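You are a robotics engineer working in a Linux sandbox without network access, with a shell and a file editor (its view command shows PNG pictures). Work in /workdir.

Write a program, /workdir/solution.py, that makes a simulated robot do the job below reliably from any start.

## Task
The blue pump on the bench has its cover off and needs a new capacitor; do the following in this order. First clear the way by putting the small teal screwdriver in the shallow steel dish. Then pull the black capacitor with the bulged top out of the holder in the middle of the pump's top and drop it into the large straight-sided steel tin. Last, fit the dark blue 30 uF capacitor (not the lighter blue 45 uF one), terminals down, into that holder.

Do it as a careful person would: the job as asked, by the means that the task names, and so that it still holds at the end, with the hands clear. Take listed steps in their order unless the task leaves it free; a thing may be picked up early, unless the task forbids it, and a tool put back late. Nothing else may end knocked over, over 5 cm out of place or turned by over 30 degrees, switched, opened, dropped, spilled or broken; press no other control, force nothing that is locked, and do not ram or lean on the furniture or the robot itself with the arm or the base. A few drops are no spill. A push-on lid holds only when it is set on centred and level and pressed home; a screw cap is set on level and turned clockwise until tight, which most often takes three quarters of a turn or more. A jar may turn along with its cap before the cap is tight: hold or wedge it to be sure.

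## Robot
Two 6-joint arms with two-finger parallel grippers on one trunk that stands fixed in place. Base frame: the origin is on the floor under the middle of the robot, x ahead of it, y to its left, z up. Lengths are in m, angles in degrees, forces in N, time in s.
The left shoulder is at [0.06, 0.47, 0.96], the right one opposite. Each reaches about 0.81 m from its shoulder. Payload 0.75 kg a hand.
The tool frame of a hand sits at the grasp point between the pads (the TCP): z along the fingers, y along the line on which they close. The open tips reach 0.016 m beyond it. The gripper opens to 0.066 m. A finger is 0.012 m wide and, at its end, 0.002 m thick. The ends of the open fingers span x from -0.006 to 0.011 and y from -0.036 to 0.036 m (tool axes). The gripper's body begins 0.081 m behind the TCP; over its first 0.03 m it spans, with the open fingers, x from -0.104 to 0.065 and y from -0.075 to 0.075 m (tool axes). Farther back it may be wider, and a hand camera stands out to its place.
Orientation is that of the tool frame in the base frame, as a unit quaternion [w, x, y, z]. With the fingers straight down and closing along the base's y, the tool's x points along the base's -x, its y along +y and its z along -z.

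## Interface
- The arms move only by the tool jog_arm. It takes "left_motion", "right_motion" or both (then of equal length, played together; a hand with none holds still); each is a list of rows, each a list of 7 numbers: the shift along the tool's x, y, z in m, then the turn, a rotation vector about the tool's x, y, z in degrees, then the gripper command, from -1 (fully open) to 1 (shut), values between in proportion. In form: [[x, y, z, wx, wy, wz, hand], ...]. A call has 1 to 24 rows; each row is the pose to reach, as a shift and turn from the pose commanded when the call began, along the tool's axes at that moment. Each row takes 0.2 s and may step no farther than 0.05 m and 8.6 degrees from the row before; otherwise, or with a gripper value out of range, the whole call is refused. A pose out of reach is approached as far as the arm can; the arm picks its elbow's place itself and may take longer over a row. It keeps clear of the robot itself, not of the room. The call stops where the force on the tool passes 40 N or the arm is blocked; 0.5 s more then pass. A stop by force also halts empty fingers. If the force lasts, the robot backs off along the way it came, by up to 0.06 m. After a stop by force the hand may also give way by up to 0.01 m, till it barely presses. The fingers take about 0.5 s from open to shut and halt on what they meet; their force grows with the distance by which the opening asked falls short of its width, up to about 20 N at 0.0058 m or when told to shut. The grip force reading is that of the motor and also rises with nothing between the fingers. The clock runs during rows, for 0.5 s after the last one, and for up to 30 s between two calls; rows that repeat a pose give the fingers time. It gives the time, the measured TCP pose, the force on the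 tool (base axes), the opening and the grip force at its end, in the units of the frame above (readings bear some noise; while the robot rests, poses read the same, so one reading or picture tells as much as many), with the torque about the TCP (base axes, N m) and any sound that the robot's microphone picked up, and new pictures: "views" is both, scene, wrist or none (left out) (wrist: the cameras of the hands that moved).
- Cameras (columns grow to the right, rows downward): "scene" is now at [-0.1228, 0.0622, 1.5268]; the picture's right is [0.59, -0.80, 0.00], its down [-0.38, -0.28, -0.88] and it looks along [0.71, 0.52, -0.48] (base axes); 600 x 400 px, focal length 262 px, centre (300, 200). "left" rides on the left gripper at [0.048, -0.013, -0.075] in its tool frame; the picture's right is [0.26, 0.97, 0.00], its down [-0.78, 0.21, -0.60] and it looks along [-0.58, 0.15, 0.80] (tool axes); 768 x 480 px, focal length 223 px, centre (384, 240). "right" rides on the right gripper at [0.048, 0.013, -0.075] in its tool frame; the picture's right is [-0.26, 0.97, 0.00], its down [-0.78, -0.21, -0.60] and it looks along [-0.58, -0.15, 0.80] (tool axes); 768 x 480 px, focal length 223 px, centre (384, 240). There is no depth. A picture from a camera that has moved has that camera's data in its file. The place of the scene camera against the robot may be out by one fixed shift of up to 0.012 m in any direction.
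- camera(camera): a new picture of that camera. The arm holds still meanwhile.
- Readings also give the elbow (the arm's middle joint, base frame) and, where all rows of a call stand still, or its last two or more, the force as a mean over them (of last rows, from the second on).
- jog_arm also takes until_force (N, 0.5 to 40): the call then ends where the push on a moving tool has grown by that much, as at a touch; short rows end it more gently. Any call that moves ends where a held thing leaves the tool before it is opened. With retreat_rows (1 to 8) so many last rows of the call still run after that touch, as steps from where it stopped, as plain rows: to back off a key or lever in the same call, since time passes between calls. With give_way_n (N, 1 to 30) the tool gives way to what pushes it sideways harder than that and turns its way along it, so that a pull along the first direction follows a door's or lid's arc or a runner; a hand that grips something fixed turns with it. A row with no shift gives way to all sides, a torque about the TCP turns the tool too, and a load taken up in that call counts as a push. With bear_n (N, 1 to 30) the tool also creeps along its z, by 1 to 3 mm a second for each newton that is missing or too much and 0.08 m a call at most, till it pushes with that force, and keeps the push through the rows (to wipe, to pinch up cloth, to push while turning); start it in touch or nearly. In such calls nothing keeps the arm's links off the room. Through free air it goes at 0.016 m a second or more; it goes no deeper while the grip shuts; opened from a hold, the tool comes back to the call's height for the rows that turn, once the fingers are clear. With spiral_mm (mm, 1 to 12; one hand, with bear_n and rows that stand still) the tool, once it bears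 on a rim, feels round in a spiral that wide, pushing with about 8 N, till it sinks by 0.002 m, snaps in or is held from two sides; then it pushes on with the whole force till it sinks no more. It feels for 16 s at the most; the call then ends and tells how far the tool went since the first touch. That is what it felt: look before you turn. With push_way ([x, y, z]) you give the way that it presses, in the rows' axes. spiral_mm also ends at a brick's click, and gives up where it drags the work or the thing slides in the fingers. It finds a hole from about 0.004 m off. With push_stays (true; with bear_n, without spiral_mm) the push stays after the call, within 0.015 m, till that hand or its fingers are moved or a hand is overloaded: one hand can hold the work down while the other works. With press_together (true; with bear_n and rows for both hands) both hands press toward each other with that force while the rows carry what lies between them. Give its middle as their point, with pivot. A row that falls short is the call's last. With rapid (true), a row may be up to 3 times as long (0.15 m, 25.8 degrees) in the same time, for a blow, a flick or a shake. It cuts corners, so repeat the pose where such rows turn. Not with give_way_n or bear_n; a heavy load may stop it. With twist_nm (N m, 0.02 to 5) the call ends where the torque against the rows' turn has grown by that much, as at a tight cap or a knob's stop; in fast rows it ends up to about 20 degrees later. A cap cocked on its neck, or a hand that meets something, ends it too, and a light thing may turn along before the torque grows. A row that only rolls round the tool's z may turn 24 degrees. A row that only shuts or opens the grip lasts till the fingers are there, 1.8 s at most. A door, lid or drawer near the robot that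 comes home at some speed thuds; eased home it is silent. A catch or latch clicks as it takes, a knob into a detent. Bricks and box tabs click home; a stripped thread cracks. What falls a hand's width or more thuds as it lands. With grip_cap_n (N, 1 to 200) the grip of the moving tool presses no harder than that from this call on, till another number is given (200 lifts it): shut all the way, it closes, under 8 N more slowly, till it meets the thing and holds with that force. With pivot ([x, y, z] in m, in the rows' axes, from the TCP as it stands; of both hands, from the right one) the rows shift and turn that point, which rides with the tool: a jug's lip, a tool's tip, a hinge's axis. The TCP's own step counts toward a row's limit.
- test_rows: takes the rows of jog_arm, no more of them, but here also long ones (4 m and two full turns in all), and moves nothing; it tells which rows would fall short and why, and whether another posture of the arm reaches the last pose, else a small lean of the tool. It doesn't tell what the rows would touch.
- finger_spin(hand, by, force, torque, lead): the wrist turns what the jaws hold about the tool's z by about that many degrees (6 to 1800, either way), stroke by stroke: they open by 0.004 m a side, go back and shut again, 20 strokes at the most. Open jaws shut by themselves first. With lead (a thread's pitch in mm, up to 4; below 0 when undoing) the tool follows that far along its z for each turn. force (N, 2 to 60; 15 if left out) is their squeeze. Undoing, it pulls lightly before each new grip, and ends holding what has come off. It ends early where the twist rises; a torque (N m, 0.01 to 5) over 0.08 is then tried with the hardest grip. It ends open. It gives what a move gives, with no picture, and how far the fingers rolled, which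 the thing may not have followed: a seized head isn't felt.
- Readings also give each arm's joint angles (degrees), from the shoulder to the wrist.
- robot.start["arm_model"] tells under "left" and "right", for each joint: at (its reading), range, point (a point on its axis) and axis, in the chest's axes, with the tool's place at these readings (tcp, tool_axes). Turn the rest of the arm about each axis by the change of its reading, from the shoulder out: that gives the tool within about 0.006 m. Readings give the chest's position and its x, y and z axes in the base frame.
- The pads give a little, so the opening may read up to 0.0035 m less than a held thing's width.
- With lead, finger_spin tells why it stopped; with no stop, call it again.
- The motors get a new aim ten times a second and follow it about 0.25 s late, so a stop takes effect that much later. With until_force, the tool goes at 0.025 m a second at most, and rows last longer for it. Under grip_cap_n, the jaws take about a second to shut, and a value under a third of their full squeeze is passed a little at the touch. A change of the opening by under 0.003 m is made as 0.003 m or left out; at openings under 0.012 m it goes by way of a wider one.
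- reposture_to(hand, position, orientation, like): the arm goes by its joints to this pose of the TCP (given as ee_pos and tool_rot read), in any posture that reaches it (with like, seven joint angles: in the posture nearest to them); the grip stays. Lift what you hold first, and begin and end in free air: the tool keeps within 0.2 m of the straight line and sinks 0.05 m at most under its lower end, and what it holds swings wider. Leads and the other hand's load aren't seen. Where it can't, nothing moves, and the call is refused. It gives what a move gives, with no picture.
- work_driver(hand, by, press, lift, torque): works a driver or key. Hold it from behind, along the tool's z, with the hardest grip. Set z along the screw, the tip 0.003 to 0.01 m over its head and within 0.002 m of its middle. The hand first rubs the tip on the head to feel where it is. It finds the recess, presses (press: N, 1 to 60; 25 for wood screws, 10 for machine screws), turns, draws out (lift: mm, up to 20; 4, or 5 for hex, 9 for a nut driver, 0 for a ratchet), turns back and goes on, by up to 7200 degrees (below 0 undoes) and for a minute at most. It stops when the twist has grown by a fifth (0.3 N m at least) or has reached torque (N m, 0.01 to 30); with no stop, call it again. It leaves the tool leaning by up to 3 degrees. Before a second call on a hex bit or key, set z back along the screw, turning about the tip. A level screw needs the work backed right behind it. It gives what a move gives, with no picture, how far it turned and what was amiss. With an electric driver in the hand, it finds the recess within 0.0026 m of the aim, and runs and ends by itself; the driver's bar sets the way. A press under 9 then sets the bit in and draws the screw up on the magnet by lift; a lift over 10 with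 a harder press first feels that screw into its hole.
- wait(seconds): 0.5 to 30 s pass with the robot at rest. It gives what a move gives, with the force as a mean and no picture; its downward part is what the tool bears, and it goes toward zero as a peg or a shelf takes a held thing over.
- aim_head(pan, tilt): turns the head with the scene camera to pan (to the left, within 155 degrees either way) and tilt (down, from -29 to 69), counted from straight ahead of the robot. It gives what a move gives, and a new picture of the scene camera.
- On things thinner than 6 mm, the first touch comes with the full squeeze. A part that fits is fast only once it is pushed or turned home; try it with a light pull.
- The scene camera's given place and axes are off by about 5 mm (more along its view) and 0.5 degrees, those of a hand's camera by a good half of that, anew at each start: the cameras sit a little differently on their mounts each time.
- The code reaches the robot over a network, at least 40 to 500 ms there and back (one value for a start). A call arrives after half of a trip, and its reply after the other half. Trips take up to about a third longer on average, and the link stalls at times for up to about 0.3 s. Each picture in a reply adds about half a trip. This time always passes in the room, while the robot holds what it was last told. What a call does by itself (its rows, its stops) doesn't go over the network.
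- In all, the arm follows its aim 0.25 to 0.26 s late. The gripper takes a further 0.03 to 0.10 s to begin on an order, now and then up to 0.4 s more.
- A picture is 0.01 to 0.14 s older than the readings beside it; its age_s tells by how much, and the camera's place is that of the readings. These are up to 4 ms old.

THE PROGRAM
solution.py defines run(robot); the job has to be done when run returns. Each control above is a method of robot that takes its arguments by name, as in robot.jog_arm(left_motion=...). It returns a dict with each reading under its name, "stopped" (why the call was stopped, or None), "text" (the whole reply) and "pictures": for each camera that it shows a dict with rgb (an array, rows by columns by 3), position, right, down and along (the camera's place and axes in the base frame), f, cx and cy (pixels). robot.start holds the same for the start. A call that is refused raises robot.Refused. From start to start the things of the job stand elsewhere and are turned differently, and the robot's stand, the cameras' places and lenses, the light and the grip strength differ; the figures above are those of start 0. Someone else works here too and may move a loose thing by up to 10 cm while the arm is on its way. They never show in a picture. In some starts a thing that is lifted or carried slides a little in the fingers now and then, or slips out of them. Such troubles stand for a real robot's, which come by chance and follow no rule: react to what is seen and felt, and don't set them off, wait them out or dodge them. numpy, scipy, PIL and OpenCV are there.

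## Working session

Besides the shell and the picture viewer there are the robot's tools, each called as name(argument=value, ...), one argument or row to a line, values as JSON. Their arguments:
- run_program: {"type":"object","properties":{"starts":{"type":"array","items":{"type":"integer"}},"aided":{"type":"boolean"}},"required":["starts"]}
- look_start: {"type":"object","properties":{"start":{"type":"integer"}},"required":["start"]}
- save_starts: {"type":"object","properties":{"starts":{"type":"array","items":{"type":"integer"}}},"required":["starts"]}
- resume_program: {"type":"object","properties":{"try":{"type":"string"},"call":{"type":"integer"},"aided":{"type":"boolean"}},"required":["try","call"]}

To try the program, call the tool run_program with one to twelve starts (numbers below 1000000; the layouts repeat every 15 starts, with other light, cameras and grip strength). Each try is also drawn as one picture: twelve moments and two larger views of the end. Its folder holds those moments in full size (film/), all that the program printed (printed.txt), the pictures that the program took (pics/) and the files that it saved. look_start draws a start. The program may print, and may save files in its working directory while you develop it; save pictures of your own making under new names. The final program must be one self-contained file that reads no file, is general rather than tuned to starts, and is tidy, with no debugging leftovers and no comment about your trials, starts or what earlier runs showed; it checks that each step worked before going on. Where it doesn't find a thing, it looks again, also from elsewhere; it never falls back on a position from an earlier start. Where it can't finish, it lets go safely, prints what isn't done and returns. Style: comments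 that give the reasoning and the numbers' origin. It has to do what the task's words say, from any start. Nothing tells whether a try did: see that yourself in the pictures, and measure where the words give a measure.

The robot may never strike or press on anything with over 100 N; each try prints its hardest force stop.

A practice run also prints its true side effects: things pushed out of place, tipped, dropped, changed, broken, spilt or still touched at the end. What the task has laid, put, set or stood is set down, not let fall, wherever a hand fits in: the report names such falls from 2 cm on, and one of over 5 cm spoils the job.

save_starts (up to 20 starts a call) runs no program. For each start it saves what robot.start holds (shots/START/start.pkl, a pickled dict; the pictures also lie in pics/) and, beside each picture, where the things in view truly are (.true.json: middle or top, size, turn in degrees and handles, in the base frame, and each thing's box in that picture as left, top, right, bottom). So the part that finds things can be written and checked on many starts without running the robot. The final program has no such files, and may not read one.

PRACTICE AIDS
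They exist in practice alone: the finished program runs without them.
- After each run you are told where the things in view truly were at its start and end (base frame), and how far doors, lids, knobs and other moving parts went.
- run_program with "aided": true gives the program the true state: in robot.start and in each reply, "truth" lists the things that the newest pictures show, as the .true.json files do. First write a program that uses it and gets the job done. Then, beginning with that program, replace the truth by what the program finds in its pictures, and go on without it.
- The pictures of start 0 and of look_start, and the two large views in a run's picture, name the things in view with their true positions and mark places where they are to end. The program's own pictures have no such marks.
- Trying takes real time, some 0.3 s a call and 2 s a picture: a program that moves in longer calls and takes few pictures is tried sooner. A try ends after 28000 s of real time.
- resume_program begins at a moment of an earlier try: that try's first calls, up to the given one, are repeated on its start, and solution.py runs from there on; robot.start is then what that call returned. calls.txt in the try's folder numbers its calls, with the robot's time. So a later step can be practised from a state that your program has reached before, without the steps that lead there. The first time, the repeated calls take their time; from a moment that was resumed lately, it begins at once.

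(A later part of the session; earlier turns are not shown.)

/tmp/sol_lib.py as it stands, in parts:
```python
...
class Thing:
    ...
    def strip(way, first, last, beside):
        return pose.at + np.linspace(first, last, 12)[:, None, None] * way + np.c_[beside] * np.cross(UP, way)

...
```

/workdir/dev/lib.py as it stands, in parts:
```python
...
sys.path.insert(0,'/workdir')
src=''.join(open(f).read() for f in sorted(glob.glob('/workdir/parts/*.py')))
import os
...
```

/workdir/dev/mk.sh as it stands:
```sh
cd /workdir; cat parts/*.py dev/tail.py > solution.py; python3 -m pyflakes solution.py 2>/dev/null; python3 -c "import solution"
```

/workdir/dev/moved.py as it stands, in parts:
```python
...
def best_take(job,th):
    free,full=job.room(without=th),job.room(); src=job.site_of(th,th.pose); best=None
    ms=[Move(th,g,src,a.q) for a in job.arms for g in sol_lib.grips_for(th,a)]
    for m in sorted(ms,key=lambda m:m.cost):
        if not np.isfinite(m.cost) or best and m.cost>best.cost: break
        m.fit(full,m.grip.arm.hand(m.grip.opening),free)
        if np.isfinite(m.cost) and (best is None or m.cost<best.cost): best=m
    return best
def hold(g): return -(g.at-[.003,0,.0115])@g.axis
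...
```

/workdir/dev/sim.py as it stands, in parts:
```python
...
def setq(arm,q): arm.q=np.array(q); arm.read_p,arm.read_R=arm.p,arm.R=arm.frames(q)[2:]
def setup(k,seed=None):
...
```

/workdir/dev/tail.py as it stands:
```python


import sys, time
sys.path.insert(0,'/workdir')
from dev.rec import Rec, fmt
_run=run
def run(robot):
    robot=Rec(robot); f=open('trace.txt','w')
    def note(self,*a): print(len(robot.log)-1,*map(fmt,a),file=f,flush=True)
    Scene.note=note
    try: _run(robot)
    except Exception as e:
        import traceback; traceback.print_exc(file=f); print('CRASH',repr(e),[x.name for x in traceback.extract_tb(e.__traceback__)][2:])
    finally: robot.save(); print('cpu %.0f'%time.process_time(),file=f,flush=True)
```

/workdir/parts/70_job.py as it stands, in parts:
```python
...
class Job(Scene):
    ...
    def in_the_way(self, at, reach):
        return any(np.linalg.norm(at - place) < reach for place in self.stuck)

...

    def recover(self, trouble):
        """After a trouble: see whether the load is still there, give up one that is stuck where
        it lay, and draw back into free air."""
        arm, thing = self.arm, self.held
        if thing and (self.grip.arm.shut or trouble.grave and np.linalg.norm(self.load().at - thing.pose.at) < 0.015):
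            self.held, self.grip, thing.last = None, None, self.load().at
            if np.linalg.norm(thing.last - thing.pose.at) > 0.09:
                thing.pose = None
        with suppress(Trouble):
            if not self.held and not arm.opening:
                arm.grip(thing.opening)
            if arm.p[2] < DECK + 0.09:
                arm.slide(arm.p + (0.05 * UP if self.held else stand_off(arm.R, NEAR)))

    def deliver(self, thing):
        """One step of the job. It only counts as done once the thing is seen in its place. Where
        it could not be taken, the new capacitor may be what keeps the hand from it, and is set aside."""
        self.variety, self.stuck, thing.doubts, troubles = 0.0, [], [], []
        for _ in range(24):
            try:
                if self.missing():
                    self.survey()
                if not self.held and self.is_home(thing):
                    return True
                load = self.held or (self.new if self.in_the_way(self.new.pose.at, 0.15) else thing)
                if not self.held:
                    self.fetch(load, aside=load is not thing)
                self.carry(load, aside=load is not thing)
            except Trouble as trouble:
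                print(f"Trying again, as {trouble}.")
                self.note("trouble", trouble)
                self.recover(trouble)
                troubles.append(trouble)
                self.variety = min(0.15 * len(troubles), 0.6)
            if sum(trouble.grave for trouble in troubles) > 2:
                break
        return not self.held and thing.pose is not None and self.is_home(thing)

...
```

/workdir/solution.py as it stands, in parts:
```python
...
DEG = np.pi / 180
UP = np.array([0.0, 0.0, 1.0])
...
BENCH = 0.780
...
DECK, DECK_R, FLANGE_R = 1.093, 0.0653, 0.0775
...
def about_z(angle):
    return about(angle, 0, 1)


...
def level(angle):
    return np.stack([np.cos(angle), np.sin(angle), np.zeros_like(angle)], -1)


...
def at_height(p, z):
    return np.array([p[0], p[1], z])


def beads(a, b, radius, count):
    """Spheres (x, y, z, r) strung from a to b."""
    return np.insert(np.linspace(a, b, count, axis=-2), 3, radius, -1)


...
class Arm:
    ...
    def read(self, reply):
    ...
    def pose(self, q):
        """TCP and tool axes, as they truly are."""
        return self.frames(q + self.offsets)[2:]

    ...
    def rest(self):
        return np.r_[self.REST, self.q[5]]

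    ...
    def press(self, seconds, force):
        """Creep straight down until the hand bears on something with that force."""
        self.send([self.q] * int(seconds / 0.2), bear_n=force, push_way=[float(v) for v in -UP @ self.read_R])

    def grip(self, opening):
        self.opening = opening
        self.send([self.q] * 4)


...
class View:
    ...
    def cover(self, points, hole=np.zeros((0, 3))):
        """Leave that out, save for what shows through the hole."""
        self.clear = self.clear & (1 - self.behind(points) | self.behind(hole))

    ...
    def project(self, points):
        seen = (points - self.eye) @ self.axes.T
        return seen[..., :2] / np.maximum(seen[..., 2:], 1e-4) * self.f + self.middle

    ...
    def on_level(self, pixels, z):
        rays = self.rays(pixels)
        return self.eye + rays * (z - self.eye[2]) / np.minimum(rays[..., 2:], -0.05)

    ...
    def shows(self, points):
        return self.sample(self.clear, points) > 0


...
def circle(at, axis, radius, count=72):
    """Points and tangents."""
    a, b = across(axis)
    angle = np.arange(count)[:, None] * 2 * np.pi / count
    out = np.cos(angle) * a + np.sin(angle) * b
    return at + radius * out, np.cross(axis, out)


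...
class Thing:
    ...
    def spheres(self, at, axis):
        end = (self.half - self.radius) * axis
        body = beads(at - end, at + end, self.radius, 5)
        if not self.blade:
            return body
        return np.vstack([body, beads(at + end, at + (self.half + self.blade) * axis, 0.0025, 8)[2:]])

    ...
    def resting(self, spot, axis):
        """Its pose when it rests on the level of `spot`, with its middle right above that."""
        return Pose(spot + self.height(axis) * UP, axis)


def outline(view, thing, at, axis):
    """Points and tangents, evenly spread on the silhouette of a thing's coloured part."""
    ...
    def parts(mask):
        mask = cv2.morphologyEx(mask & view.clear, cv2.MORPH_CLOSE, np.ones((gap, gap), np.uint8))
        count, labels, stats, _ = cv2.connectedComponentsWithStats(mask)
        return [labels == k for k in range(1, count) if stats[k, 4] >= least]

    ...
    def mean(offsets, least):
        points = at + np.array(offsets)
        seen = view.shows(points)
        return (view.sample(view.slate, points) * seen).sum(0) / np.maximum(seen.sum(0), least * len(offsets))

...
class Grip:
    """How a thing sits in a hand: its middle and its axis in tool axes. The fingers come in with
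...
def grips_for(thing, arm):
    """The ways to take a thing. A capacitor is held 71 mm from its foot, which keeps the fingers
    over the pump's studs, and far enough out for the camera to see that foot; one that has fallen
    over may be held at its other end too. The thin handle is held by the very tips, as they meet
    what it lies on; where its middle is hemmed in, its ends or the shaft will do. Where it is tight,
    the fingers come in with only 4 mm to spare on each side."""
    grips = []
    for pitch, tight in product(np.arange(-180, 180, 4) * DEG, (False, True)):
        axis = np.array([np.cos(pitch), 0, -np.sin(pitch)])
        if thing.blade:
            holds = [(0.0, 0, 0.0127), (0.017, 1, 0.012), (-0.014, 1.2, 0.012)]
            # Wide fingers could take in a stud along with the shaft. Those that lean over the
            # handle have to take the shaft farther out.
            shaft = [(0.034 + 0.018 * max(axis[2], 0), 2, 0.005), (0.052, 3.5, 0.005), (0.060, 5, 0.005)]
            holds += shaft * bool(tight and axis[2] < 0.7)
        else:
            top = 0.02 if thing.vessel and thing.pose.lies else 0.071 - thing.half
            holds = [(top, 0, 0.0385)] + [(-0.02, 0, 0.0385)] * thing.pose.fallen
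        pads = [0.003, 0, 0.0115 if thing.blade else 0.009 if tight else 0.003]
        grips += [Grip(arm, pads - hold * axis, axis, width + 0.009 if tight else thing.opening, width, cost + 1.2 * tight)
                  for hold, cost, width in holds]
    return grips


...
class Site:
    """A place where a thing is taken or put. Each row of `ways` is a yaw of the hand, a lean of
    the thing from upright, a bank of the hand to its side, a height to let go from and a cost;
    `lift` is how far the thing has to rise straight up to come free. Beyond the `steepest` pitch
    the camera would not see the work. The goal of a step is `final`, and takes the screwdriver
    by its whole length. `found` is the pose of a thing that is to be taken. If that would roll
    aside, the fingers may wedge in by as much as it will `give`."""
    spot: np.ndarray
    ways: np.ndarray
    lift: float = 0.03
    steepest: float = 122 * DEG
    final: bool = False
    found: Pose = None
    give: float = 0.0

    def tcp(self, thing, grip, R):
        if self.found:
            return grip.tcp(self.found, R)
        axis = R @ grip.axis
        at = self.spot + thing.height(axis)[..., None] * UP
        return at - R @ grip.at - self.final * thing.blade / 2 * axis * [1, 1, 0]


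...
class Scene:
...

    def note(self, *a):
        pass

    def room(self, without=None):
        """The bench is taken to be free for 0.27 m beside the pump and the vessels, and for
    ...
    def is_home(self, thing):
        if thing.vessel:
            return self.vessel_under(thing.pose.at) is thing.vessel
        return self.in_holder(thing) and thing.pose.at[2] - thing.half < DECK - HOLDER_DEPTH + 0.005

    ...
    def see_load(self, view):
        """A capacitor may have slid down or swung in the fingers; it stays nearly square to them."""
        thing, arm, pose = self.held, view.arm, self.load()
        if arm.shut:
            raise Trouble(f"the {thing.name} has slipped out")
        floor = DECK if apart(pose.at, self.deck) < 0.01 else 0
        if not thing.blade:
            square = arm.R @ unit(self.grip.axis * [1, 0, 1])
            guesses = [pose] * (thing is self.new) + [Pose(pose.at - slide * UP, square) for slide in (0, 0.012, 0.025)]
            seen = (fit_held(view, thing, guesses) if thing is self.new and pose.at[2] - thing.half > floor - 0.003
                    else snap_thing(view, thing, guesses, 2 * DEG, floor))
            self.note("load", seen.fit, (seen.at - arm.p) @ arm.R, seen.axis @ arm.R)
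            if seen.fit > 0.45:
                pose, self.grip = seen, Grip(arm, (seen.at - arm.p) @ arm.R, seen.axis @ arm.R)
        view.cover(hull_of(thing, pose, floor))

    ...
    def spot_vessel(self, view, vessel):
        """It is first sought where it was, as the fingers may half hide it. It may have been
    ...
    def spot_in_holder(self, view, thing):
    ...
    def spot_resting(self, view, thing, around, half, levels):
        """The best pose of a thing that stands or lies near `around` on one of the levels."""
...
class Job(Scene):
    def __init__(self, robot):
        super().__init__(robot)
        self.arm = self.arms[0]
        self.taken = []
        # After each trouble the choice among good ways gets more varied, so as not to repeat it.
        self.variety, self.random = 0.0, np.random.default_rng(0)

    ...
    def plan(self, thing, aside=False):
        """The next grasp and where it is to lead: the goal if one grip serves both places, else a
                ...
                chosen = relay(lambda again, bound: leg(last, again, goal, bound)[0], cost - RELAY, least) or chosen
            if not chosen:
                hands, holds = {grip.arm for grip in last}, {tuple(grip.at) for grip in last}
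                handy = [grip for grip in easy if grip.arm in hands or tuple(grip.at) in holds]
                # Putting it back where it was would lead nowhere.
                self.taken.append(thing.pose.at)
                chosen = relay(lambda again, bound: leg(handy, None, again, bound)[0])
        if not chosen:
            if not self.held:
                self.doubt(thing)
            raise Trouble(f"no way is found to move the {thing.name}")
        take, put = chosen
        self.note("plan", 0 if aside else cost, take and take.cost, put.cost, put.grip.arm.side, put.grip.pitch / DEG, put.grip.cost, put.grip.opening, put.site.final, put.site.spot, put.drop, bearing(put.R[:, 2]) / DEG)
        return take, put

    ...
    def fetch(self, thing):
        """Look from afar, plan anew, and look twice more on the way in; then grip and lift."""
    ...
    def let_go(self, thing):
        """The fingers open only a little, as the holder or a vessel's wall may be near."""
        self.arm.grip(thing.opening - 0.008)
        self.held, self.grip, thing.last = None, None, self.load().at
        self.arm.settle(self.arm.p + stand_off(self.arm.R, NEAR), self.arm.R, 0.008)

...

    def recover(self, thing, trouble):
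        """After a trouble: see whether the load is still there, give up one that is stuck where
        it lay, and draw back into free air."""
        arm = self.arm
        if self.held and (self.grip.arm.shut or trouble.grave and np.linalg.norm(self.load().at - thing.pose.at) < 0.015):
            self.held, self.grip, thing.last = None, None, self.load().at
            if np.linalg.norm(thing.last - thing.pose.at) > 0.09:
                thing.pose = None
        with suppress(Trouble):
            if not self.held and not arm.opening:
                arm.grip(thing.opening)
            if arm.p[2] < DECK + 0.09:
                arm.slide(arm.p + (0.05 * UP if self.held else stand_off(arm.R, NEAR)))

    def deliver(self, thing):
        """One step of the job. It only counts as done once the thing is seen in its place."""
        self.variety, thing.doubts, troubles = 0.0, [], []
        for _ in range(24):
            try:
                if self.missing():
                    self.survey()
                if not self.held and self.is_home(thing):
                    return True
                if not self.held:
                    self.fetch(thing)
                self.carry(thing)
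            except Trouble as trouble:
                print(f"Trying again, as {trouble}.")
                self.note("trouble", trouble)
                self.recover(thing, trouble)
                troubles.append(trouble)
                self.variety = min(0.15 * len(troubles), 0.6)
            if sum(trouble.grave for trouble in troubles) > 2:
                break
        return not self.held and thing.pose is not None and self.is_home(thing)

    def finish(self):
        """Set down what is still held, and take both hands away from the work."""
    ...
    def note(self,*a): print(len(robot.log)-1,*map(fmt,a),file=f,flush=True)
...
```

```bash
cd /workdir && python3 - <<'E'
from dev.ed import sub
sub('70','''    def recover(self, trouble):''','''    def recover(self, thing, trouble):''')
sub('70','''        arm, thing = self.arm, self.held
        if thing and (self.grip.arm.shut''','''        arm = self.arm
        if self.held and (self.grip.arm.shut''')
sub('70','''        for _ in range(24):
            try:
''','''        for _ in range(24):
            load = self.held or thing
            try:
''')
sub('70','''                if not self.held and self.is_home(thing):
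                    return True
                load = self.held or (self.new if self.in_the_way(self.new.pose.at, 0.15) else thing)
                if not self.held:
                    self.fetch(load, aside=load is not thing)
''','''                if not self.held:
                    if self.is_home(thing):
                        return True
                    load = self.new if self.in_the_way(self.new.pose.at, 0.15) else thing
                    self.fetch(load, aside=load is not thing)
''')
sub('70','''                self.recover(trouble)
''','''                self.recover(load, trouble)
''')
E
cat > /tmp/t.py <<'E'
from dev.moved import *
job,r=setup(3); th=job.driver
for a in job.arms: setq(a,a.rest())
ax=level(np.array(174*DEG)); th.pose=th.resting(np.array([.628,-.121,BENCH])-.02*ax,ax)
m=best_take(job,th); print('with cap',m and (m.grip.arm.side,hold(m.grip),m.cost))
job.stuck=[th.pose.at]; t=time.process_time(); take,put=job.plan(job.new,True); print(take.grip.arm.side,take.cost,put.cost,put.site.spot,time.process_time()-t)
job.new.pose=job.new.resting(put.site.spot,UP)
m=best_take(job,th); print('cap aside',m and (m.grip.arm.side,hold(m.grip),m.cost))
for k in range(15):
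    job,r=setup(k); job.stuck=[job.new.pose.at+.07*level(job.yaw)]
    try: take,put=job.plan(job.new,True); print(k,take.grip.arm.side[0],'%.1f %.1f'%(take.cost,put.cost),about_z(-job.yaw)@(put.site.spot-job.deck),end=' | ')
    except Trouble as e: print(k,e)
E
cp /tmp/t.py dev/t90.py; python3 -m dev.t90; sh dev/mk.sh && cat >> solution.py <<'E'

_sv=Job.survey
def sv(self):
    first=self.deck is None
    _sv(self)
    if first: self.stuck.append(self.new.pose.at+.07*level(self.yaw))
Job.survey=sv
E
```

```text
with cap ('right', np.float64(-0.014000000000000004), np.float64(6.7994342791583575))
right 0.953643031345083 0.30085607473819614 [0.37 0.16 0.78] 1.3068987440000002
cap aside ('right', np.float64(0.0), np.float64(1.520026985618142))
0 l 1.0 0.2 [ 0.02 -0.43 -0.31] | 1 r 1.0 0.3 [-0.15  0.06 -0.31] | 2 r 1.0 0.8 [ 0.03 -0.51 -0.31] | 3 r 1.3 0.3 [-0.15  0.06 -0.31] | 4 l 1.8 0.3 [-0.15  0.09 -0.31] | 5 l 1.6 0.4 [ 0.02 -0.55 -0.31] | 6 l 3.2 0.2 [-0.15  0.09 -0.31] | 7 l 1.1 0.3 [-0.13 -0.53 -0.31] | 8 l 1.0 0.2 [ 0.02 -0.17 -0.31] | 9 l 1.3 0.4 [-0.18  0.15 -0.31] | 10 l 1.7 0.5 [-0.13 -0.53 -0.31] | 11 l 1.1 0.3 [-0.17 -0.07 -0.31] | 12 r 1.1 0.3 [-0.15 -0.09 -0.31] | 13 l 1.4 0.5 [-0.11 -0.55 -0.31] | 14 r 1.0 0.2 [-0.15  0.09 -0.31] | 
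```

run_program(
  starts=[273,262],
  aided=true,
)

```text
start 273: the program ran to its end; ended at 303 s after 176 calls; force stops 0; side effects: none; picture: runs/042_start273/film.png
truly, at the start (base frame, m): small screwdriver middle [0.475, 0.021, 1.1], turned 180.0 degrees; nut dish middle [0.365, -0.116, 0.801], turned -84.0 degrees; bulged capacitor middle [0.52, 0.07, 1.094], turned 130.0 degrees; scrap tin middle [0.403, -0.315, 0.825], turned 131.0 degrees; new dark blue thirty microfarad capacitor middle [0.567, -0.152, 0.822], turned 26.0 degrees; vice jaw middle [0.42, -0.705, 0.85], slid to 0.0 (shut 0.0, open 0.08); blue pump cord middle [0.569, 0.25, 0.897]
truly, at the end (base frame, m): small screwdriver middle [0.363, -0.109, 0.801], turned 144.0 degrees; nut dish middle [0.365, -0.116, 0.801], turned -84.0 degrees; bulged capacitor middle [0.402, -0.319, 0.829], turned 80.0 degrees; scrap tin middle [0.403, -0.315, 0.825], turned 131.0 degrees; new dark blue thirty microfarad capacitor middle [0.521, 0.072, 1.091], turned 10.0 degrees; blue pump plug middle [0.456, 0.45, 0.95], turned 90.0 degrees; oil jug middle [0.502, 0.55, 0.838], turned 90.0 degrees; blue pump cord middle [0.569, 0.25, 0.897]; vice jaw middle [0.42, -0.705, 0.85], slid to 0.0 (shut 0.0, open 0.08)
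truly, parts that move: vice jaw slides from 0 (shut) to 80 (open) mm: 0 at the start, 0 to 0 on the way, 0 at the end; blue pump impeller turns from 0 (shut) to 360 (open) degrees: 0 at the start, 0 to 0 on the way, -0 at the end; orange breaker lever turns from -32 (shut) to 32 (open) degrees: -32 at the start, -32 to -32 on the way, -32 at the end
All three steps are done.

start 262: the program ran to its end; ended at 170 s after 128 calls; force stops 0; side effects: none; picture: runs/042_start262/film.png
truly, at the start (base frame, m): small screwdriver middle [0.392, 0.705, 1.1], turned -135.0 degrees; nut dish middle [0.428, 0.541, 0.801], turned 135.0 degrees; bulged capacitor middle [0.389, 0.771, 1.094], turned 175.0 degrees; scrap tin middle [0.604, 0.417, 0.825], turned -47.0 degrees; new dark blue thirty microfarad capacitor middle [0.576, 0.675, 0.822], turned -158.0 degrees; blue submersible pump middle [0.363, 0.8, 0.947], turned 135.0 degrees
truly, at the end (base frame, m): small screwdriver middle [0.427, 0.54, 0.801], turned -79.0 degrees; nut dish middle [0.428, 0.541, 0.801], turned 135.0 degrees; bulged capacitor middle [0.606, 0.418, 0.829], turned -1.0 degrees; scrap tin middle [0.605, 0.418, 0.825], turned -47.0 degrees; new dark blue thirty microfarad capacitor middle [0.39, 0.771, 1.091], turned -174.0 degrees; blue pump capacitor holder top [0.389, 0.771, 1.049], turned 135.0 degrees; blue submersible pump middle [0.363, 0.8, 0.947], turned 135.0 degrees
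truly, parts that move: inner race of the new bearing turns from 0 (shut) to 360 (open) degrees: -0 at the start, -0 to -0 on the way, -0 at the end; blue pump impeller turns from 0 (shut) to 360 (open) degrees: 0 at the start, 0 to 0 on the way, 0 at the end; vice jaw slides from 0 (shut) to 80 (open) mm: 0 at the start, 0 to 0 on the way, 0 at the end
All three steps are done.
```

```bash
cd /workdir && grep -l CRASH runs/0[34]*/printed.txt | wc -l; python3 - <<'E'
from dev.ed import sub
sub('70','''                self.recover(thing, trouble)
        for arm in self.arms:
''','''                self.recover(thing, trouble)
        if self.held:
            # No planned way is left, so it is lowered on the spot, 0.08 m a call, until it rests on something.
            self.arm = self.grip.arm
            with suppress(Trouble):
                for _ in range(6):
                    self.arm.press(4.8, 2)
                self.let_go(thing)
        for arm in self.arms:
''')
sub('70','''    while steps and job.deliver(steps[0][0]):
        steps.pop(0)
    job.finish()
''','''    try:
        while steps and job.deliver(steps[0][0]):
            steps.pop(0)
    except Exception as error:
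        # Whatever has gone wrong, a load is still to be set down.
        print(f"Stopped by {error!r}.")
    job.finish()
''')
E
cat > dev/final.py <<'E'
import glob,ast,re,builtins
src=''.join(open(f).read() for f in sorted(glob.glob('/workdir/parts/*.py')))
src=src.replace('    def note(self, *a):\n        pass\n\n','')
src=''.join(l for l in src.splitlines(True) if not l.lstrip().startswith('self.note('))
assert 'note' not in src
open('/workdir/solution.py','w').write(src)
tree=ast.parse(src)
loads={n.id for n in ast.walk(tree) if isinstance(n,ast.Name) and isinstance(n.ctx,ast.Load)}
attrs={n.attr for n in ast.walk(tree) if isinstance(n,ast.Attribute) and isinstance(n.ctx,ast.Load)}|{n.value for n in ast.walk(tree) if isinstance(n,ast.Constant)}
for n in ast.walk(tree):
    if isinstance(n,(ast.FunctionDef,ast.ClassDef)) and n.name not in loads|attrs and not n.name.startswith('__'): print('unused def',n.name)
    if isinstance(n,ast.alias) and (n.asname or n.name) not in loads: print('unused import',n.name)
    if isinstance(n,ast.Attribute) and isinstance(n.ctx,ast.Store) and n.attr not in attrs: print('unused attr',n.attr,n.lineno)
    if isinstance(n,ast.Name) and isinstance(n.ctx,ast.Store) and n.id not in loads|attrs and n.id!='_': print('unused name',n.id,n.lineno)
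    if isinstance(n,ast.FunctionDef):
        ld={m.id for m in ast.walk(n) if isinstance(m,ast.Name) and isinstance(m.ctx,ast.Load)}
        st={m.id for m in ast.walk(n) if isinstance(m,ast.Name) and isinstance(m.ctx,ast.Store)}|{a.arg for a in n.args.args}
        if st-ld-{'_','self'}: print('unused in',n.name,st-ld-{'_','self'})
print(len(src.splitlines()),'lines')
for i,l in enumerate(src.splitlines(),1):
    if len(l)>120: print(i,len(l),l.strip()[:125])
E
python3 dev/final.py; cp -r parts parts_v12
```

```text
0
unused def run
1924 lines
254 127 knuckles = [beads([x, y * (self.width / 2 + 0.013), z], [x + 0.002, y * (self.width / 2 + 0.033), z - 0.004], 0.009, 3)
349 129 weights = np.where(step * self.play < 0.5 * self.PLAY * np.abs(step), (self.PLAY / (0.45 * DEG)) ** 3 / DEG, weights)
876 122 points = np.vstack([circle(pose.at + height * pose.axis, pose.axis, radius + spare)[0] for radius, height in profile])
898 122 cores = [core for part in whole for core in parts(part & (strength > np.percentile(strength[part], (10, 90)).mean()))]
908 122 shape = cv2.moments(view.project(outline(view, thing, view.on_level(middle, height), axis)[0]).astype(np.float32))
935 123 inside = [t * axis + s * side for t in along for s in (-0.8, 0, 0.8)] + [way * (end - 0.006 * fore) for way in (1, -1)]
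1093 123 grips += [Grip(arm, pads - hold * axis, axis, width + 0.009 if tight else thing.opening, width, cost + 1.2 * tight)
1132 121 for heading in headings for way in (1, -1) for twist in twists for tilt in tilts for bank in banks])
1380 123 or view.shows(circle(vessel.at, UP, vessel.radius)[0]).mean() < 0.4 or not self.spot_vessel(view, vessel)):
1440 128 pose = (not thing.blade and self.spot_in_holder(view, thing)) or self.spot_resting(top, thing, around, half, [DECK])
1445 124 view.cover(np.vstack([circle(at_height(at, z), UP, radius + 0.003)[0] for z in (max(foot, BENCH + 0.08), top)]))
1858 122 if self.held and (self.grip.arm.shut or trouble.grave and np.linalg.norm(self.load().at - thing.pose.at) < 0.015):
```

```bash
cd /workdir && python3 - <<'E'
from dev.ed import sub
sub('20','''        knuckles = [beads([x, y * (self.width / 2 + 0.013), z], [x + 0.002, y * (self.width / 2 + 0.033), z - 0.004], 0.009, 3)
''','''        pad = self.width / 2
        knuckles = [beads([x, y * (pad + 0.013), z], [x + 0.002, y * (pad + 0.033), z - 0.004], 0.009, 3)
''')
sub('20','''            weights = np.where(step * self.play < 0.5 * self.PLAY * np.abs(step), (self.PLAY / (0.45 * DEG)) ** 3 / DEG, weights)
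''','''            turns_round = step * self.play < 0.5 * self.PLAY * np.abs(step)
            weights = np.where(turns_round, (self.PLAY / (0.45 * DEG)) ** 3 / DEG, weights)
''')
sub('50','''    points = np.vstack([circle(pose.at + height * pose.axis, pose.axis, radius + spare)[0] for radius, height in profile])
''','''    points = np.vstack([circle(pose.at + height * pose.axis, pose.axis, radius + spare)[0]
                        for radius, height in profile])
''')
sub('50','''    cores = [core for part in whole for core in parts(part & (strength > np.percentile(strength[part], (10, 90)).mean()))]
''','''    cores = [core for part in whole
             for core in parts(part & (strength > np.percentile(strength[part], (10, 90)).mean()))]
''')
sub('50','''        shape = cv2.moments(view.project(outline(view, thing, view.on_level(middle, height), axis)[0]).astype(np.float32))
''','''        points = outline(view, thing, view.on_level(middle, height), axis)[0]
        shape = cv2.moments(view.project(points).astype(np.float32))
''')
sub('50','''    inside = [t * axis + s * side for t in along for s in (-0.8, 0, 0.8)] + [way * (end - 0.006 * fore) for way in (1, -1)]
''','''    inside = [t * axis + s * side for t in along for s in (-0.8, 0, 0.8)]
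    inside += [way * (end - 0.006 * fore) for way in (1, -1)]
''')
sub('60','''        grips += [Grip(arm, pads - hold * axis, axis, width + 0.009 if tight else thing.opening, width, cost + 1.2 * tight)
                  for hold, cost, width in holds]
''','''        for hold, cost, width in holds:
            opening = width + 0.009 if tight else thing.opening
            grips.append(Grip(arm, pads - hold * axis, axis, opening, width, cost + 1.2 * tight))
''')
sub('60','''                     for heading in headings for way in (1, -1) for twist in twists for tilt in tilts for bank in banks])
''','''                     for heading, way, twist, tilt, bank in product(headings, (1, -1), twists, tilts, banks)])
''')
sub('60','''        if thing.blade:
            holds = [(0.0, 0''','''        # A hold is its distance from the middle, its cost, and what the fingers read there.
        if thing.blade:
            holds = [(0.0, 0''')
sub('70','''                or view.shows(circle(vessel.at, UP, vessel.radius)[0]).mean() < 0.4 or not self.spot_vessel(view, vessel)):
''','''                or view.shows(circle(vessel.at, UP, vessel.radius)[0]).mean() < 0.4
                or not self.spot_vessel(view, vessel)):
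''')
sub('70','''            pose = (not thing.blade and self.spot_in_holder(view, thing)) or self.spot_resting(top, thing, around, half, [DECK])
''','''            pose = (not thing.blade and self.spot_in_holder(view, thing)
                    or self.spot_resting(top, thing, around, half, [DECK]))
''')
sub('70','''            view.cover(np.vstack([circle(at_height(at, z), UP, radius + 0.003)[0] for z in (max(foot, BENCH + 0.08), top)]))
''','''            ends = max(foot, BENCH + 0.08), top
            view.cover(np.vstack([circle(at_height(at, z), UP, radius + 0.003)[0] for z in ends]))
''')
sub('70','''        if self.held and (self.grip.arm.shut or trouble.grave and np.linalg.norm(self.load().at - thing.pose.at) < 0.015):
''','''        if self.held and (self.grip.arm.shut
                          or trouble.grave and np.linalg.norm(self.load().at - thing.pose.at) < 0.015):
''')
sub('60','''`found` is the pose of a thing that is to be taken. If that would roll
    aside, the fingers may wedge in by as much as it will `give`."""''','''`found` is the pose of a thing that is to be taken. The fingertips may
    wedge in by `give`, as it rolls aside and they are thinner than their spheres."""''')
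E
python3 dev/final.py; grep -n -i "trial\|start [0-9]\|layout\|debug\|earlier\|truth\|open(" solution.py; grep -n "#" solution.py | grep -i "measur\|fitted\|seen\|run" | cut -c1-150
```

```text
unused def run
1936 lines
22:# Sizes of the things, and heights above the floor as they stand on the bench. They were measured
25:# The deck is the pump's brown top. A dark flange runs round it, a white ring round its holder.
126:    # before the joint follows. Measured by stepping each joint to and fro, and set a little
129:    # How far each joint may truly stand from its reading, as fitted to pictures from many postures.
185:        # Play and sag change the offsets a little all the time. Seen 3 cm off, the pump has moved.
654:# The corners of a finger's outline in tool axes, with y counted from its pad; fitted to pictures.
1410:            # Heights are surer on the deck, as it has been measured in the same picture.
```

```bash
cd /workdir && ls && python3 dev/final.py && wc -l solution.py && python3 -c "import ast;ast.parse(open('solution.py').read())" && ls runs | tail -5
```

```text
dev
ov.py
parts
parts_v1
parts_v10
parts_v11
parts_v12
parts_v2
parts_v3
parts_v4
parts_v5
parts_v6
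parts_v7
parts_v8
parts_v9
pics
runs
sets
shots
solution.py
start0
unused def run
1936 lines
1936 solution.py
041_start260
041_start271
041_start274
042_start262
042_start273
```

```bash
cd /workdir && sed -n 1,420p solution.py
```

```text
"""Clear the top of the blue pump, and swap its bulged capacitor for the 30 uF one.

The head camera finds the pump, the dish, the tin and the new capacitor roughly. As the hands lie
millimetres and degrees from where they are read, every grasp and every delivery is then measured
again in the picture of the hand that does it. Lengths are in metres and angles in radians.
"""
from contextlib import suppress
from copy import copy
from dataclasses import dataclass, field, replace
from functools import cache
from itertools import product

import cv2
import numpy as np
from scipy.ndimage import map_coordinates, uniform_filter1d
from scipy.sparse.csgraph import dijkstra
from scipy.spatial.transform import Rotation

DEG = np.pi / 180
UP = np.array([0.0, 0.0, 1.0])

# Sizes of the things, and heights above the floor as they stand on the bench. They were measured
# by fitting circles to close pictures. No place or heading is assumed.
BENCH = 0.780
# The deck is the pump's brown top. A dark flange runs round it, a white ring round its holder.
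DECK, DECK_R, FLANGE_R = 1.093, 0.0653, 0.0775
RING_R, HOLDER_DEPTH = 0.0231, 0.044
STUD_XY, STUD_R, STUD_RISE, LUG_R = 0.060, 0.004, 0.022, 0.016
PIPE_AT, PIPE_R, PIPE_TOP = 0.125, 0.026, 1.045
# Where the red lead lies on the deck, counted from the pump's back.
LEAD_AT = 115 * DEG
DISH_R, DISH_TOP, DISH_FLOOR_R, DISH_FLOOR = 0.075, 0.822, 0.0625, 0.792
TIN_R, TIN_TOP, TIN_FLOOR = 0.060, 0.870, 0.785
# Radii, and heights from the middle. A capacitor's sleeve begins 6.5 mm above the ends of its terminals.
HANDLE = ((0.0068, -0.0245), (0.0068, 0.0245))
SLEEVE = ((0.020, -0.0347), (0.020, 0.0412), (0.0175, 0.0437))
BULGED = ((0.020, -0.034), (0.020, 0.039), (0.018, 0.0435), (0.013, 0.047), (0.007, 0.049))


# ---------------------------------------------------------------- geometry

def unit(v):
    return v / np.linalg.norm(v, axis=-1, keepdims=True)


def turn(rotvec):
    return Rotation.from_rotvec(rotvec).as_matrix()


def turn_of(matrix):
    return Rotation.from_matrix(matrix).as_rotvec()


def about(angle, i, j):
    """The rotation that turns axis i toward axis j; one for each of the angles."""
    R = np.zeros(np.shape(angle) + (3, 3)) + np.eye(3)
    R[..., i, i] = R[..., j, j] = np.cos(angle)
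    R[..., j, i], R[..., i, j] = np.sin(angle), -np.sin(angle)
    return R


def about_y(angle):
    return about(angle, 2, 0)


def about_z(angle):
    return about(angle, 0, 1)


def aim(yaw, pitch):
    """Tool axes for fingers that point along yaw and dip by pitch, with the camera on top."""
    return about_z(yaw) @ about_y(np.pi / 2 + pitch) @ about_z(np.pi)


def tilt_to(axis, start=UP):
    """The shortest rotation that takes `start` to `axis`."""
    normal = np.cross(start, axis)
    return turn(normal / max(np.linalg.norm(normal), 1e-9) * np.arctan2(np.linalg.norm(normal), start @ axis))


def level(angle):
    return np.stack([np.cos(angle), np.sin(angle), np.zeros_like(angle)], -1)


def bearing(v):
    return np.arctan2(v[..., 1], v[..., 0])


def at_height(p, z):
    return np.array([p[0], p[1], z])


def beads(a, b, radius, count):
    """Spheres (x, y, z, r) strung from a to b."""
    return np.insert(np.linspace(a, b, count, axis=-2), 3, radius, -1)


def placed(spheres, p, R):
    """Spheres given in the frame (p, R), in the base frame."""
    return np.insert(p[..., None, :] + spheres[:, :3] @ R.swapaxes(-1, -2), 3, spheres[:, 3], -1)


def apart(a, b):
    """Distance as seen from above."""
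    return np.linalg.norm((a - b)[..., :2], axis=-1)


# ---------------------------------------------------------------- the arms

FULL_OPENING = 0.066


class Trouble(Exception):
    """A step did not go as planned; the job looks again and decides anew. A collision or a whole
    search in vain is `grave` by 1, and a step is given up once that adds up to more than 2."""

    def __init__(self, what, grave=0):
        super().__init__(what)
        self.grave = grave


class Arm:
    """Kinematics, shape and motion of one arm. A posture q is six joint angles in radians."""

    # Half the width of each joint's friction band: a command that turns round has to cross it
    # before the joint follows. Measured by stepping each joint to and fro, and set a little
    # low, as falling short is mended by the next small step while overshooting is not.
    PLAY = np.array([0.13, 0.92, 0.43, 0.12, 0.20, 0.08]) * DEG
    # How far each joint may truly stand from its reading, as fitted to pictures from many postures.
    OFFSETS = np.array([0.5, 0.5, 1.0, 3.0, 1.5, 2.5]) * DEG
    JOINTS = [0, 1, 3, 4, 5, 6]
    # All joints but the last roll at rest: straight ahead, with the hand well above the pump's top.
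    REST = np.array([0, -20, 90, 0, 70]) * DEG
    # With the elbow bent less than this, the joints' friction alone may read as the 40 N that stop a call.
    STRETCHED = 42 * DEG

    def __init__(self, robot, side):
        self.robot, self.side = robot, side
        model = robot.start["arm_model"][side]
        points = np.array(model["point"])
        self.shoulder = points[1] + robot.start["chest position"]
        self.upper = np.linalg.norm(points[3] - points[1])
        self.fore = np.linalg.norm(points[5] - points[3])
        self.wrist = np.linalg.norm(model["tcp"] - points[5])
        # The elbow sits 0.06 m ahead of the 0.3 m upper arm's line.
        self.crank = np.arctan2(0.06, 0.3)
        roll = np.sign(model["axis"][0][2])
        self.signs = np.array([roll, 1, 1, roll, 1, roll])
        # Elbow and wrist always keep some bend: straight, they would not follow a planned path.
        self.limits = (np.array(model["range"])[self.JOINTS] + [3, -3]) * DEG
        self.limits[[2, 4], 0] = self.crank + 12 * DEG, 10 * DEG
        # The state of the calibration, and how unsure it is: the joints' offsets, the pump's place.
        self.offsets, self.landmark = np.zeros(6), np.zeros(2)
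        self.doubt = np.diag(np.r_[self.OFFSETS, 1, 1] ** 2)
        self.play = np.zeros(6)
        self.opening = FULL_OPENING
        self.read(robot.start)
        # The camera's place in tool axes; what each of its pictures tells of that, and of its colour cast.
        self.eye = (robot.start["pictures"][side]["position"] - self.read_p) @ self.read_R
        self.eyes, self.casts = [], []

    def read(self, reply):
        w, x, y, z = reply[self.side + "_tool_rot"]
        self.width = reply[self.side + "_gripper_width"]
        self.shut = self.width < 0.0015
        self.q = np.array(reply[self.side + "_joint angles"])[self.JOINTS] * self.signs * DEG
        self.read_p = np.array(reply[self.side + "_ee_pos"])
        self.read_R = Rotation.from_quat([x, y, z, w]).as_matrix()
        # The pose reading is finer than the joint readings, except near a straight wrist.
        finer = self.postures(self.read_p, self.read_R) + self.offsets
        if np.abs(finer - self.q).max() < 2 * DEG:
            self.q = finer
        self.p, self.R = self.pose(self.q)

    def calibrate(self, at, axis, height, noise):
        """A step of a Kalman filter for the joints' offsets. An upright thing at a known height
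        was seen `at` a place and with an `axis` in tool axes. `noise` is how far its place may be
        from the pump's, and how unsure its height and its tilt are."""
        def miss(state):
            p, R = self.frames(self.q + state[:6])[2:]
            return np.r_[p + R @ at - [*state[6:], height], (R @ axis)[:2]]

        state = np.r_[self.offsets, self.landmark]
        slopes = np.array([miss(state + step) - miss(state) for step in 1e-5 * np.eye(8)]).T / 1e-5
        # Play and sag change the offsets a little all the time. Seen 3 cm off, the pump has moved.
        moved = noise[0] < 0.03 < np.linalg.norm(miss(state)[:2])
        self.doubt += np.diag(np.r_[0.07 * self.OFFSETS, moved, moved] ** 2)
        spread = slopes @ self.doubt @ slopes.T + np.diag(np.repeat(noise, (2, 1, 2)) ** 2)
        gain = self.doubt @ slopes.T @ np.linalg.inv(spread)
        self.offsets, self.landmark = np.split(state - gain @ miss(state), [6])
        self.doubt -= gain @ slopes @ self.doubt
        self.p, self.R = self.pose(self.q)

    # -- kinematics

    def frames(self, q):
        """Elbow, wrist, TCP and tool axes, as they would be read."""
        q = np.moveaxis(q, -1, 0)
        base = about_z(q[0])
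        elbow = self.shoulder + (base @ about_y(q[1] + self.crank))[..., 2] * self.upper
        fore = base @ about_y(q[1] + q[2])
        wrist = elbow + fore[..., 2] * self.fore
        R = fore @ about_z(q[3]) @ about_y(q[4]) @ about_z(q[5])
        return elbow, wrist, wrist + R[..., 2] * self.wrist, R

    def pose(self, q):
        """TCP and tool axes, as they truly are."""
        return self.frames(q + self.offsets)[2:]

    def postures(self, p, R):
        """The elbow-up posture for each of the poses; NaN where one is out of reach."""
        w = p - R[..., 2] * self.wrist - self.shoulder
        d = np.clip(np.linalg.norm(w, axis=-1), 0.05, self.upper + self.fore - 1e-6)
        lean = np.arctan2(np.hypot(w[..., 0], w[..., 1]), w[..., 2])
        unequal = self.upper ** 2 - self.fore ** 2
        upper = lean - np.arccos((d * d + unequal) / (2 * self.upper * d)) - self.crank
        fore = lean + np.arccos((d * d - unequal) / (2 * self.fore * d))
        M = about_y(-fore) @ about_z(-bearing(w)) @ R
        q = np.stack([bearing(w), upper, fore - upper, bearing(M[..., 2]),
                      np.arccos(np.clip(M[..., 2, 2], -1, 1)), np.arctan2(M[..., 2, 1], -M[..., 2, 0])], -1)
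        q -= self.offsets
        return np.where(((q > self.limits[:, 0]) & (q < self.limits[:, 1])).all(-1, keepdims=True), q, np.nan)

    def solve(self, p, R):
        q = self.postures(p, R)
        return None if np.isnan(q[0]) else q

    def at_rest(self):
        return np.abs(self.q - self.rest())[:3].max() < 6 * DEG

    def rest(self):
        return np.r_[self.REST, self.q[5]]

    def strain(self, q):
        """0 in an easy posture, rising to 1 for each joint that nears a limit. The elbow gets there
        as soon as the arm is stretched."""
        room = np.minimum(q - self.limits[:, 0], self.limits[:, 1] - q)
        return np.maximum(1 - room / (np.array([10, 10, 35, 20, 25, 15]) * DEG), 0) ** 2 @ [1, 1, 4.5, 1, 1, 1]

    # -- shape

    def fingers(self, opening, count=6):
        """Spheres that cover the fingers, in tool axes (outlines taken from side views of them)."""
        parts = []
        for side in (1, -1):
            for t in np.linspace(0, 1, count):
                r = 0.003 + 0.009 * t
                y, z = side * (opening / 2 + r + 0.005 * t), 0.013 - 0.068 * t
                parts.append(beads([0.007 + 0.006 * t, y, z], [-0.019 * t, y, z], r, 2))
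        return np.vstack(parts)

    def blockers(self):
        """The fingers and their knuckles, as far as they block the hand's own camera."""
        pad = self.width / 2
        knuckles = [beads([x, y * (pad + 0.013), z], [x + 0.002, y * (pad + 0.033), z - 0.004], 0.009, 3)
                    for y in (1, -1) for x, z in ((0.017, -0.042), (0.018, -0.056))]
        return placed(np.vstack([self.fingers(self.width, 9), *knuckles]) + [0, 0, 0, 0.003], self.p, self.R)

    def hand(self, opening):
        """The fingers, the camera on top, their rail, the body, and the bracket underneath."""
        cube = 0.014 * self.signs[0]
        return np.vstack([self.fingers(opening, 9),
                          beads([0.053, cube, -0.082], [0.02, cube, -0.086], 0.012, 3),
                          beads([-0.004, -opening / 2 - 0.01, -0.074], [-0.004, opening / 2 + 0.01, -0.074], 0.02, 2),
                          beads([-0.015, -0.058, -0.097], [-0.015, 0.058, -0.097], 0.018, 7),
                          beads([0.007, -0.058, -0.097], [0.007, 0.058, -0.097], 0.018, 7),
                          beads([-0.01, 0, -0.12], [-0.01, 0, -0.19], 0.036, 3),
                          beads([-0.055, 0, -0.128], [-0.082, 0, -0.12], 0.032, 2)])

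    def body(self, q, shape):
        """Spheres given in tool axes, followed by those of the forearm, in the base frame."""
        elbow, wrist, p, R = self.frames(q + self.offsets)
        return np.concatenate([placed(shape, p, R), beads(elbow, wrist, 0.035, 8)], -2)

    # -- motion

    def follow(self, path, speed=0.04):
        """Play a path of postures, with at most `speed` metres and 6 degrees a row."""
        knots, goals = [self.q] + list(path), []
        for a, b in zip(knots, knots[1:]):
            probe = [self.pose(q) for q in np.linspace(a, b, 5)]
            span = max(max(np.linalg.norm(p1 - p0) / speed, np.linalg.norm(turn_of(R1 @ R0.T)) / (6 * DEG))
                       for (p0, R0), (p1, R1) in zip(probe, probe[1:]))
            goals += list(np.linspace(a, b, int(max(4 * span, np.abs(b - a).max() / (9 * DEG))) + 2)[1:])
        for first in range(0, len(goals), 18):
            self.send(goals[first:first + 18])

    def send(self, goals, **options):
        """One call. Each joint's command leads by its friction band in the way that it turns."""
        start = previous = self.q
        p0, R0 = self.frames(start + self.play)[2:]
        grip = float(np.clip(1 - 2 * self.opening / FULL_OPENING, -1, 1))
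        play, rows, last = self.play.copy(), [], np.zeros(6)
        for q in goals:
            turning = np.abs(q - previous) > 0.03 * DEG
            play[turning] = (np.sign(q - previous) * self.PLAY)[turning]
            previous = np.where(turning, q, previous)
            p, R = self.frames(q + play)[2:]
            row = np.r_[R0.T @ (p - p0), turn_of(R0.T @ R) / DEG]
            # The interface takes 0.05 m and 8.6 degrees a row.
            parts = int(max(np.linalg.norm((row - last)[:3]) / 0.049, np.linalg.norm((row - last)[3:]) / 8.3)) + 1
            rows += [[*map(float, step), grip] for step in np.linspace(last, row, parts + 1)[1:]]
            last = row
        try:
            reply = self.robot.jog_arm(**{self.side + "_motion": rows[:24]}, **options)
        except self.robot.Refused as refusal:
            raise Trouble(f"a move was refused: {refusal}") from refusal
        self.read(reply)
        followed = (np.abs(self.q - start) > 0.25 * DEG) & (play * (self.q - start) > 0)
        self.play = np.where(followed, play, np.clip(play + goals[-1] - self.q, -self.PLAY, self.PLAY))
        if reply["stopped"]:
            self.play[:] = 0
            raise Trouble(f"the {self.side} arm was {reply['stopped']}",
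                          grave=(not self.shut) * (1 if self.q[2] > self.STRETCHED else 0.25))

    def slide(self, p, R=None, speed=0.012):
        """Take the TCP straight to a pose near by."""
        p0, R0 = self.p, self.R
        swing = np.zeros(3) if R is None else turn_of(R @ R0.T)
        count = int(max(np.linalg.norm(p - p0) / 0.012, np.linalg.norm(swing) / (4 * DEG))) + 1
        path = [self.solve(p0 + s * (p - p0), turn(s * swing) @ R0) for s in np.arange(1, count + 1) / count]
        if any(q is None for q in path) or np.abs(np.diff([self.q, *path], axis=0)).max() > 40 * DEG:
            raise Trouble("a pose is out of reach")
        self.follow(path, speed)

    def settle(self, p, R, within=0.0015):
        """Slide to a pose, and again until the reading is there. False if the hand twice fails to
        move: then it has met something, and each further try would only press harder."""
        stalls = 0
        for _ in range(5):
            start, gap = self.p, np.linalg.norm(self.p - p)
            if stalls == 2 or gap < within and np.linalg.norm(turn_of(R @ self.R.T)) < 1.2 * DEG:
                break
            self.slide(p, R)
            stalls += np.linalg.norm(self.p - start) < 0.25 * gap
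        return stalls < 2

    def nudge(self, point, axis, goal):
        """Take a point that rides with the tool a few millimetres to `goal`, keeping `axis` about
        upright. A joint with a wide friction band lands badly when it turns round, so the others
        stand in for it: half a millimetre off counts like two degrees of lean."""
        def miss(q):
            p, R = self.pose(q)
            return np.r_[(p + R @ point - goal) / 0.0005, (R @ axis)[:2] / (2 * DEG)]

        slopes = np.array([miss(self.q + step) - miss(self.q) for step in 1e-4 * np.eye(6)]).T / 1e-4
        weights = np.full(6, 1 / (10 * DEG))
        for _ in range(3):
            step = np.linalg.solve(slopes.T @ slopes + np.diag(weights ** 2), -slopes.T @ miss(self.q))
            turns_round = step * self.play < 0.5 * self.PLAY * np.abs(step)
            weights = np.where(turns_round, (self.PLAY / (0.45 * DEG)) ** 3 / DEG, weights)
        step = np.where(np.abs(step) > 0.15 * self.PLAY, step, 0)
        self.send([self.q + step / 2, self.q + step])

    def press(self, seconds, force):
        """Creep straight down until the hand bears on something with that force."""
        self.send([self.q] * int(seconds / 0.2), bear_n=force, push_way=[float(v) for v in -UP @ self.read_R])

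    def grip(self, opening):
        self.opening = opening
        self.send([self.q] * 4)


# ---------------------------------------------------------------- keeping clear

def post(at, radius, top, foot=0.0, hollow=False):
    """An upright cylinder; a hollow one is only its wall."""
    return [at[0], at[1], radius, top, foot, float(hollow)]


def pump_posts(deck, yaw):
    """The motor, its foot, four lugs with their studs, and the outlet with its flange."""
    posts = [post(deck, FLANGE_R, deck[2]), post(deck, 0.093, 0.90)]
    for k in range(4):
        stud = deck + level(yaw + (k + 0.5) * np.pi / 2) * STUD_XY * 2 ** 0.5
        posts += [post(stud, LUG_R, deck[2] - 0.002, deck[2] - 0.03), post(stud, STUD_R, deck[2] + STUD_RISE, deck[2])]
    pipe = deck + level(yaw + np.pi / 2) * PIPE_AT
    return posts + [post(pipe, PIPE_R, PIPE_TOP), post(pipe, 0.048, 0.94)]


def over_table(at):
    """The robot's own table, with 4 cm to spare."""
    return (at[..., 0] < 0.21) & (np.abs(at[..., 1]) < 0.67)


@dataclass
class Room:
    """What there is to keep clear of. Along the bench, `side` points left and `back` away from the
    robot. Only the stretch from `right` to `left`, and no farther back than `depth`, is taken to be
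    free; elsewhere the arm stays above the tallest things there, 1.07 m at the sides and 0.95 m behind.
    The vessels reach forward to `front`, and the bench ends within 0.04 m of that."""
    posts: np.ndarray
    back: np.ndarray
    side: np.ndarray
    right: float
    left: float
    front: float
    depth: float

    def within(self, at):
        """How far points lie inside the free stretch, along the bench."""
        return np.minimum(at @ self.side - self.right, self.left - at @ self.side)

    def on_bench(self, at, margin=0.0):
        return self.within(at) > margin and at @ self.back > self.front - 0.04 + margin

    def from_posts(self, at):
        px, py, radius, top, foot, hollow = self.posts.T
        x, y, z = np.moveaxis(at[..., None], -2, 0)
        side = np.sqrt((x - px) ** 2 + (y - py) ** 2) - radius
        side, over = np.where(hollow > 0, np.abs(side), side), np.maximum(z - top, foot - z)
        outside = np.sqrt(np.maximum(side, 0) ** 2 + np.maximum(over, 0) ** 2)
        return (outside + np.minimum(np.maximum(side, over), 0)).min(-1)

    def clearances(self, spheres):
        """The distance of each sphere from the posts, the bench, what is not known on it, and the
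        robot's own table."""
        at, z = spheres[..., :3], spheres[..., 2]
        beside = np.maximum(self.within(at), self.front - 0.04 - at @ self.back)
        unknown = np.minimum(np.maximum(beside, z - 1.08), np.maximum(self.depth - at @ self.back, z - 0.96))
```

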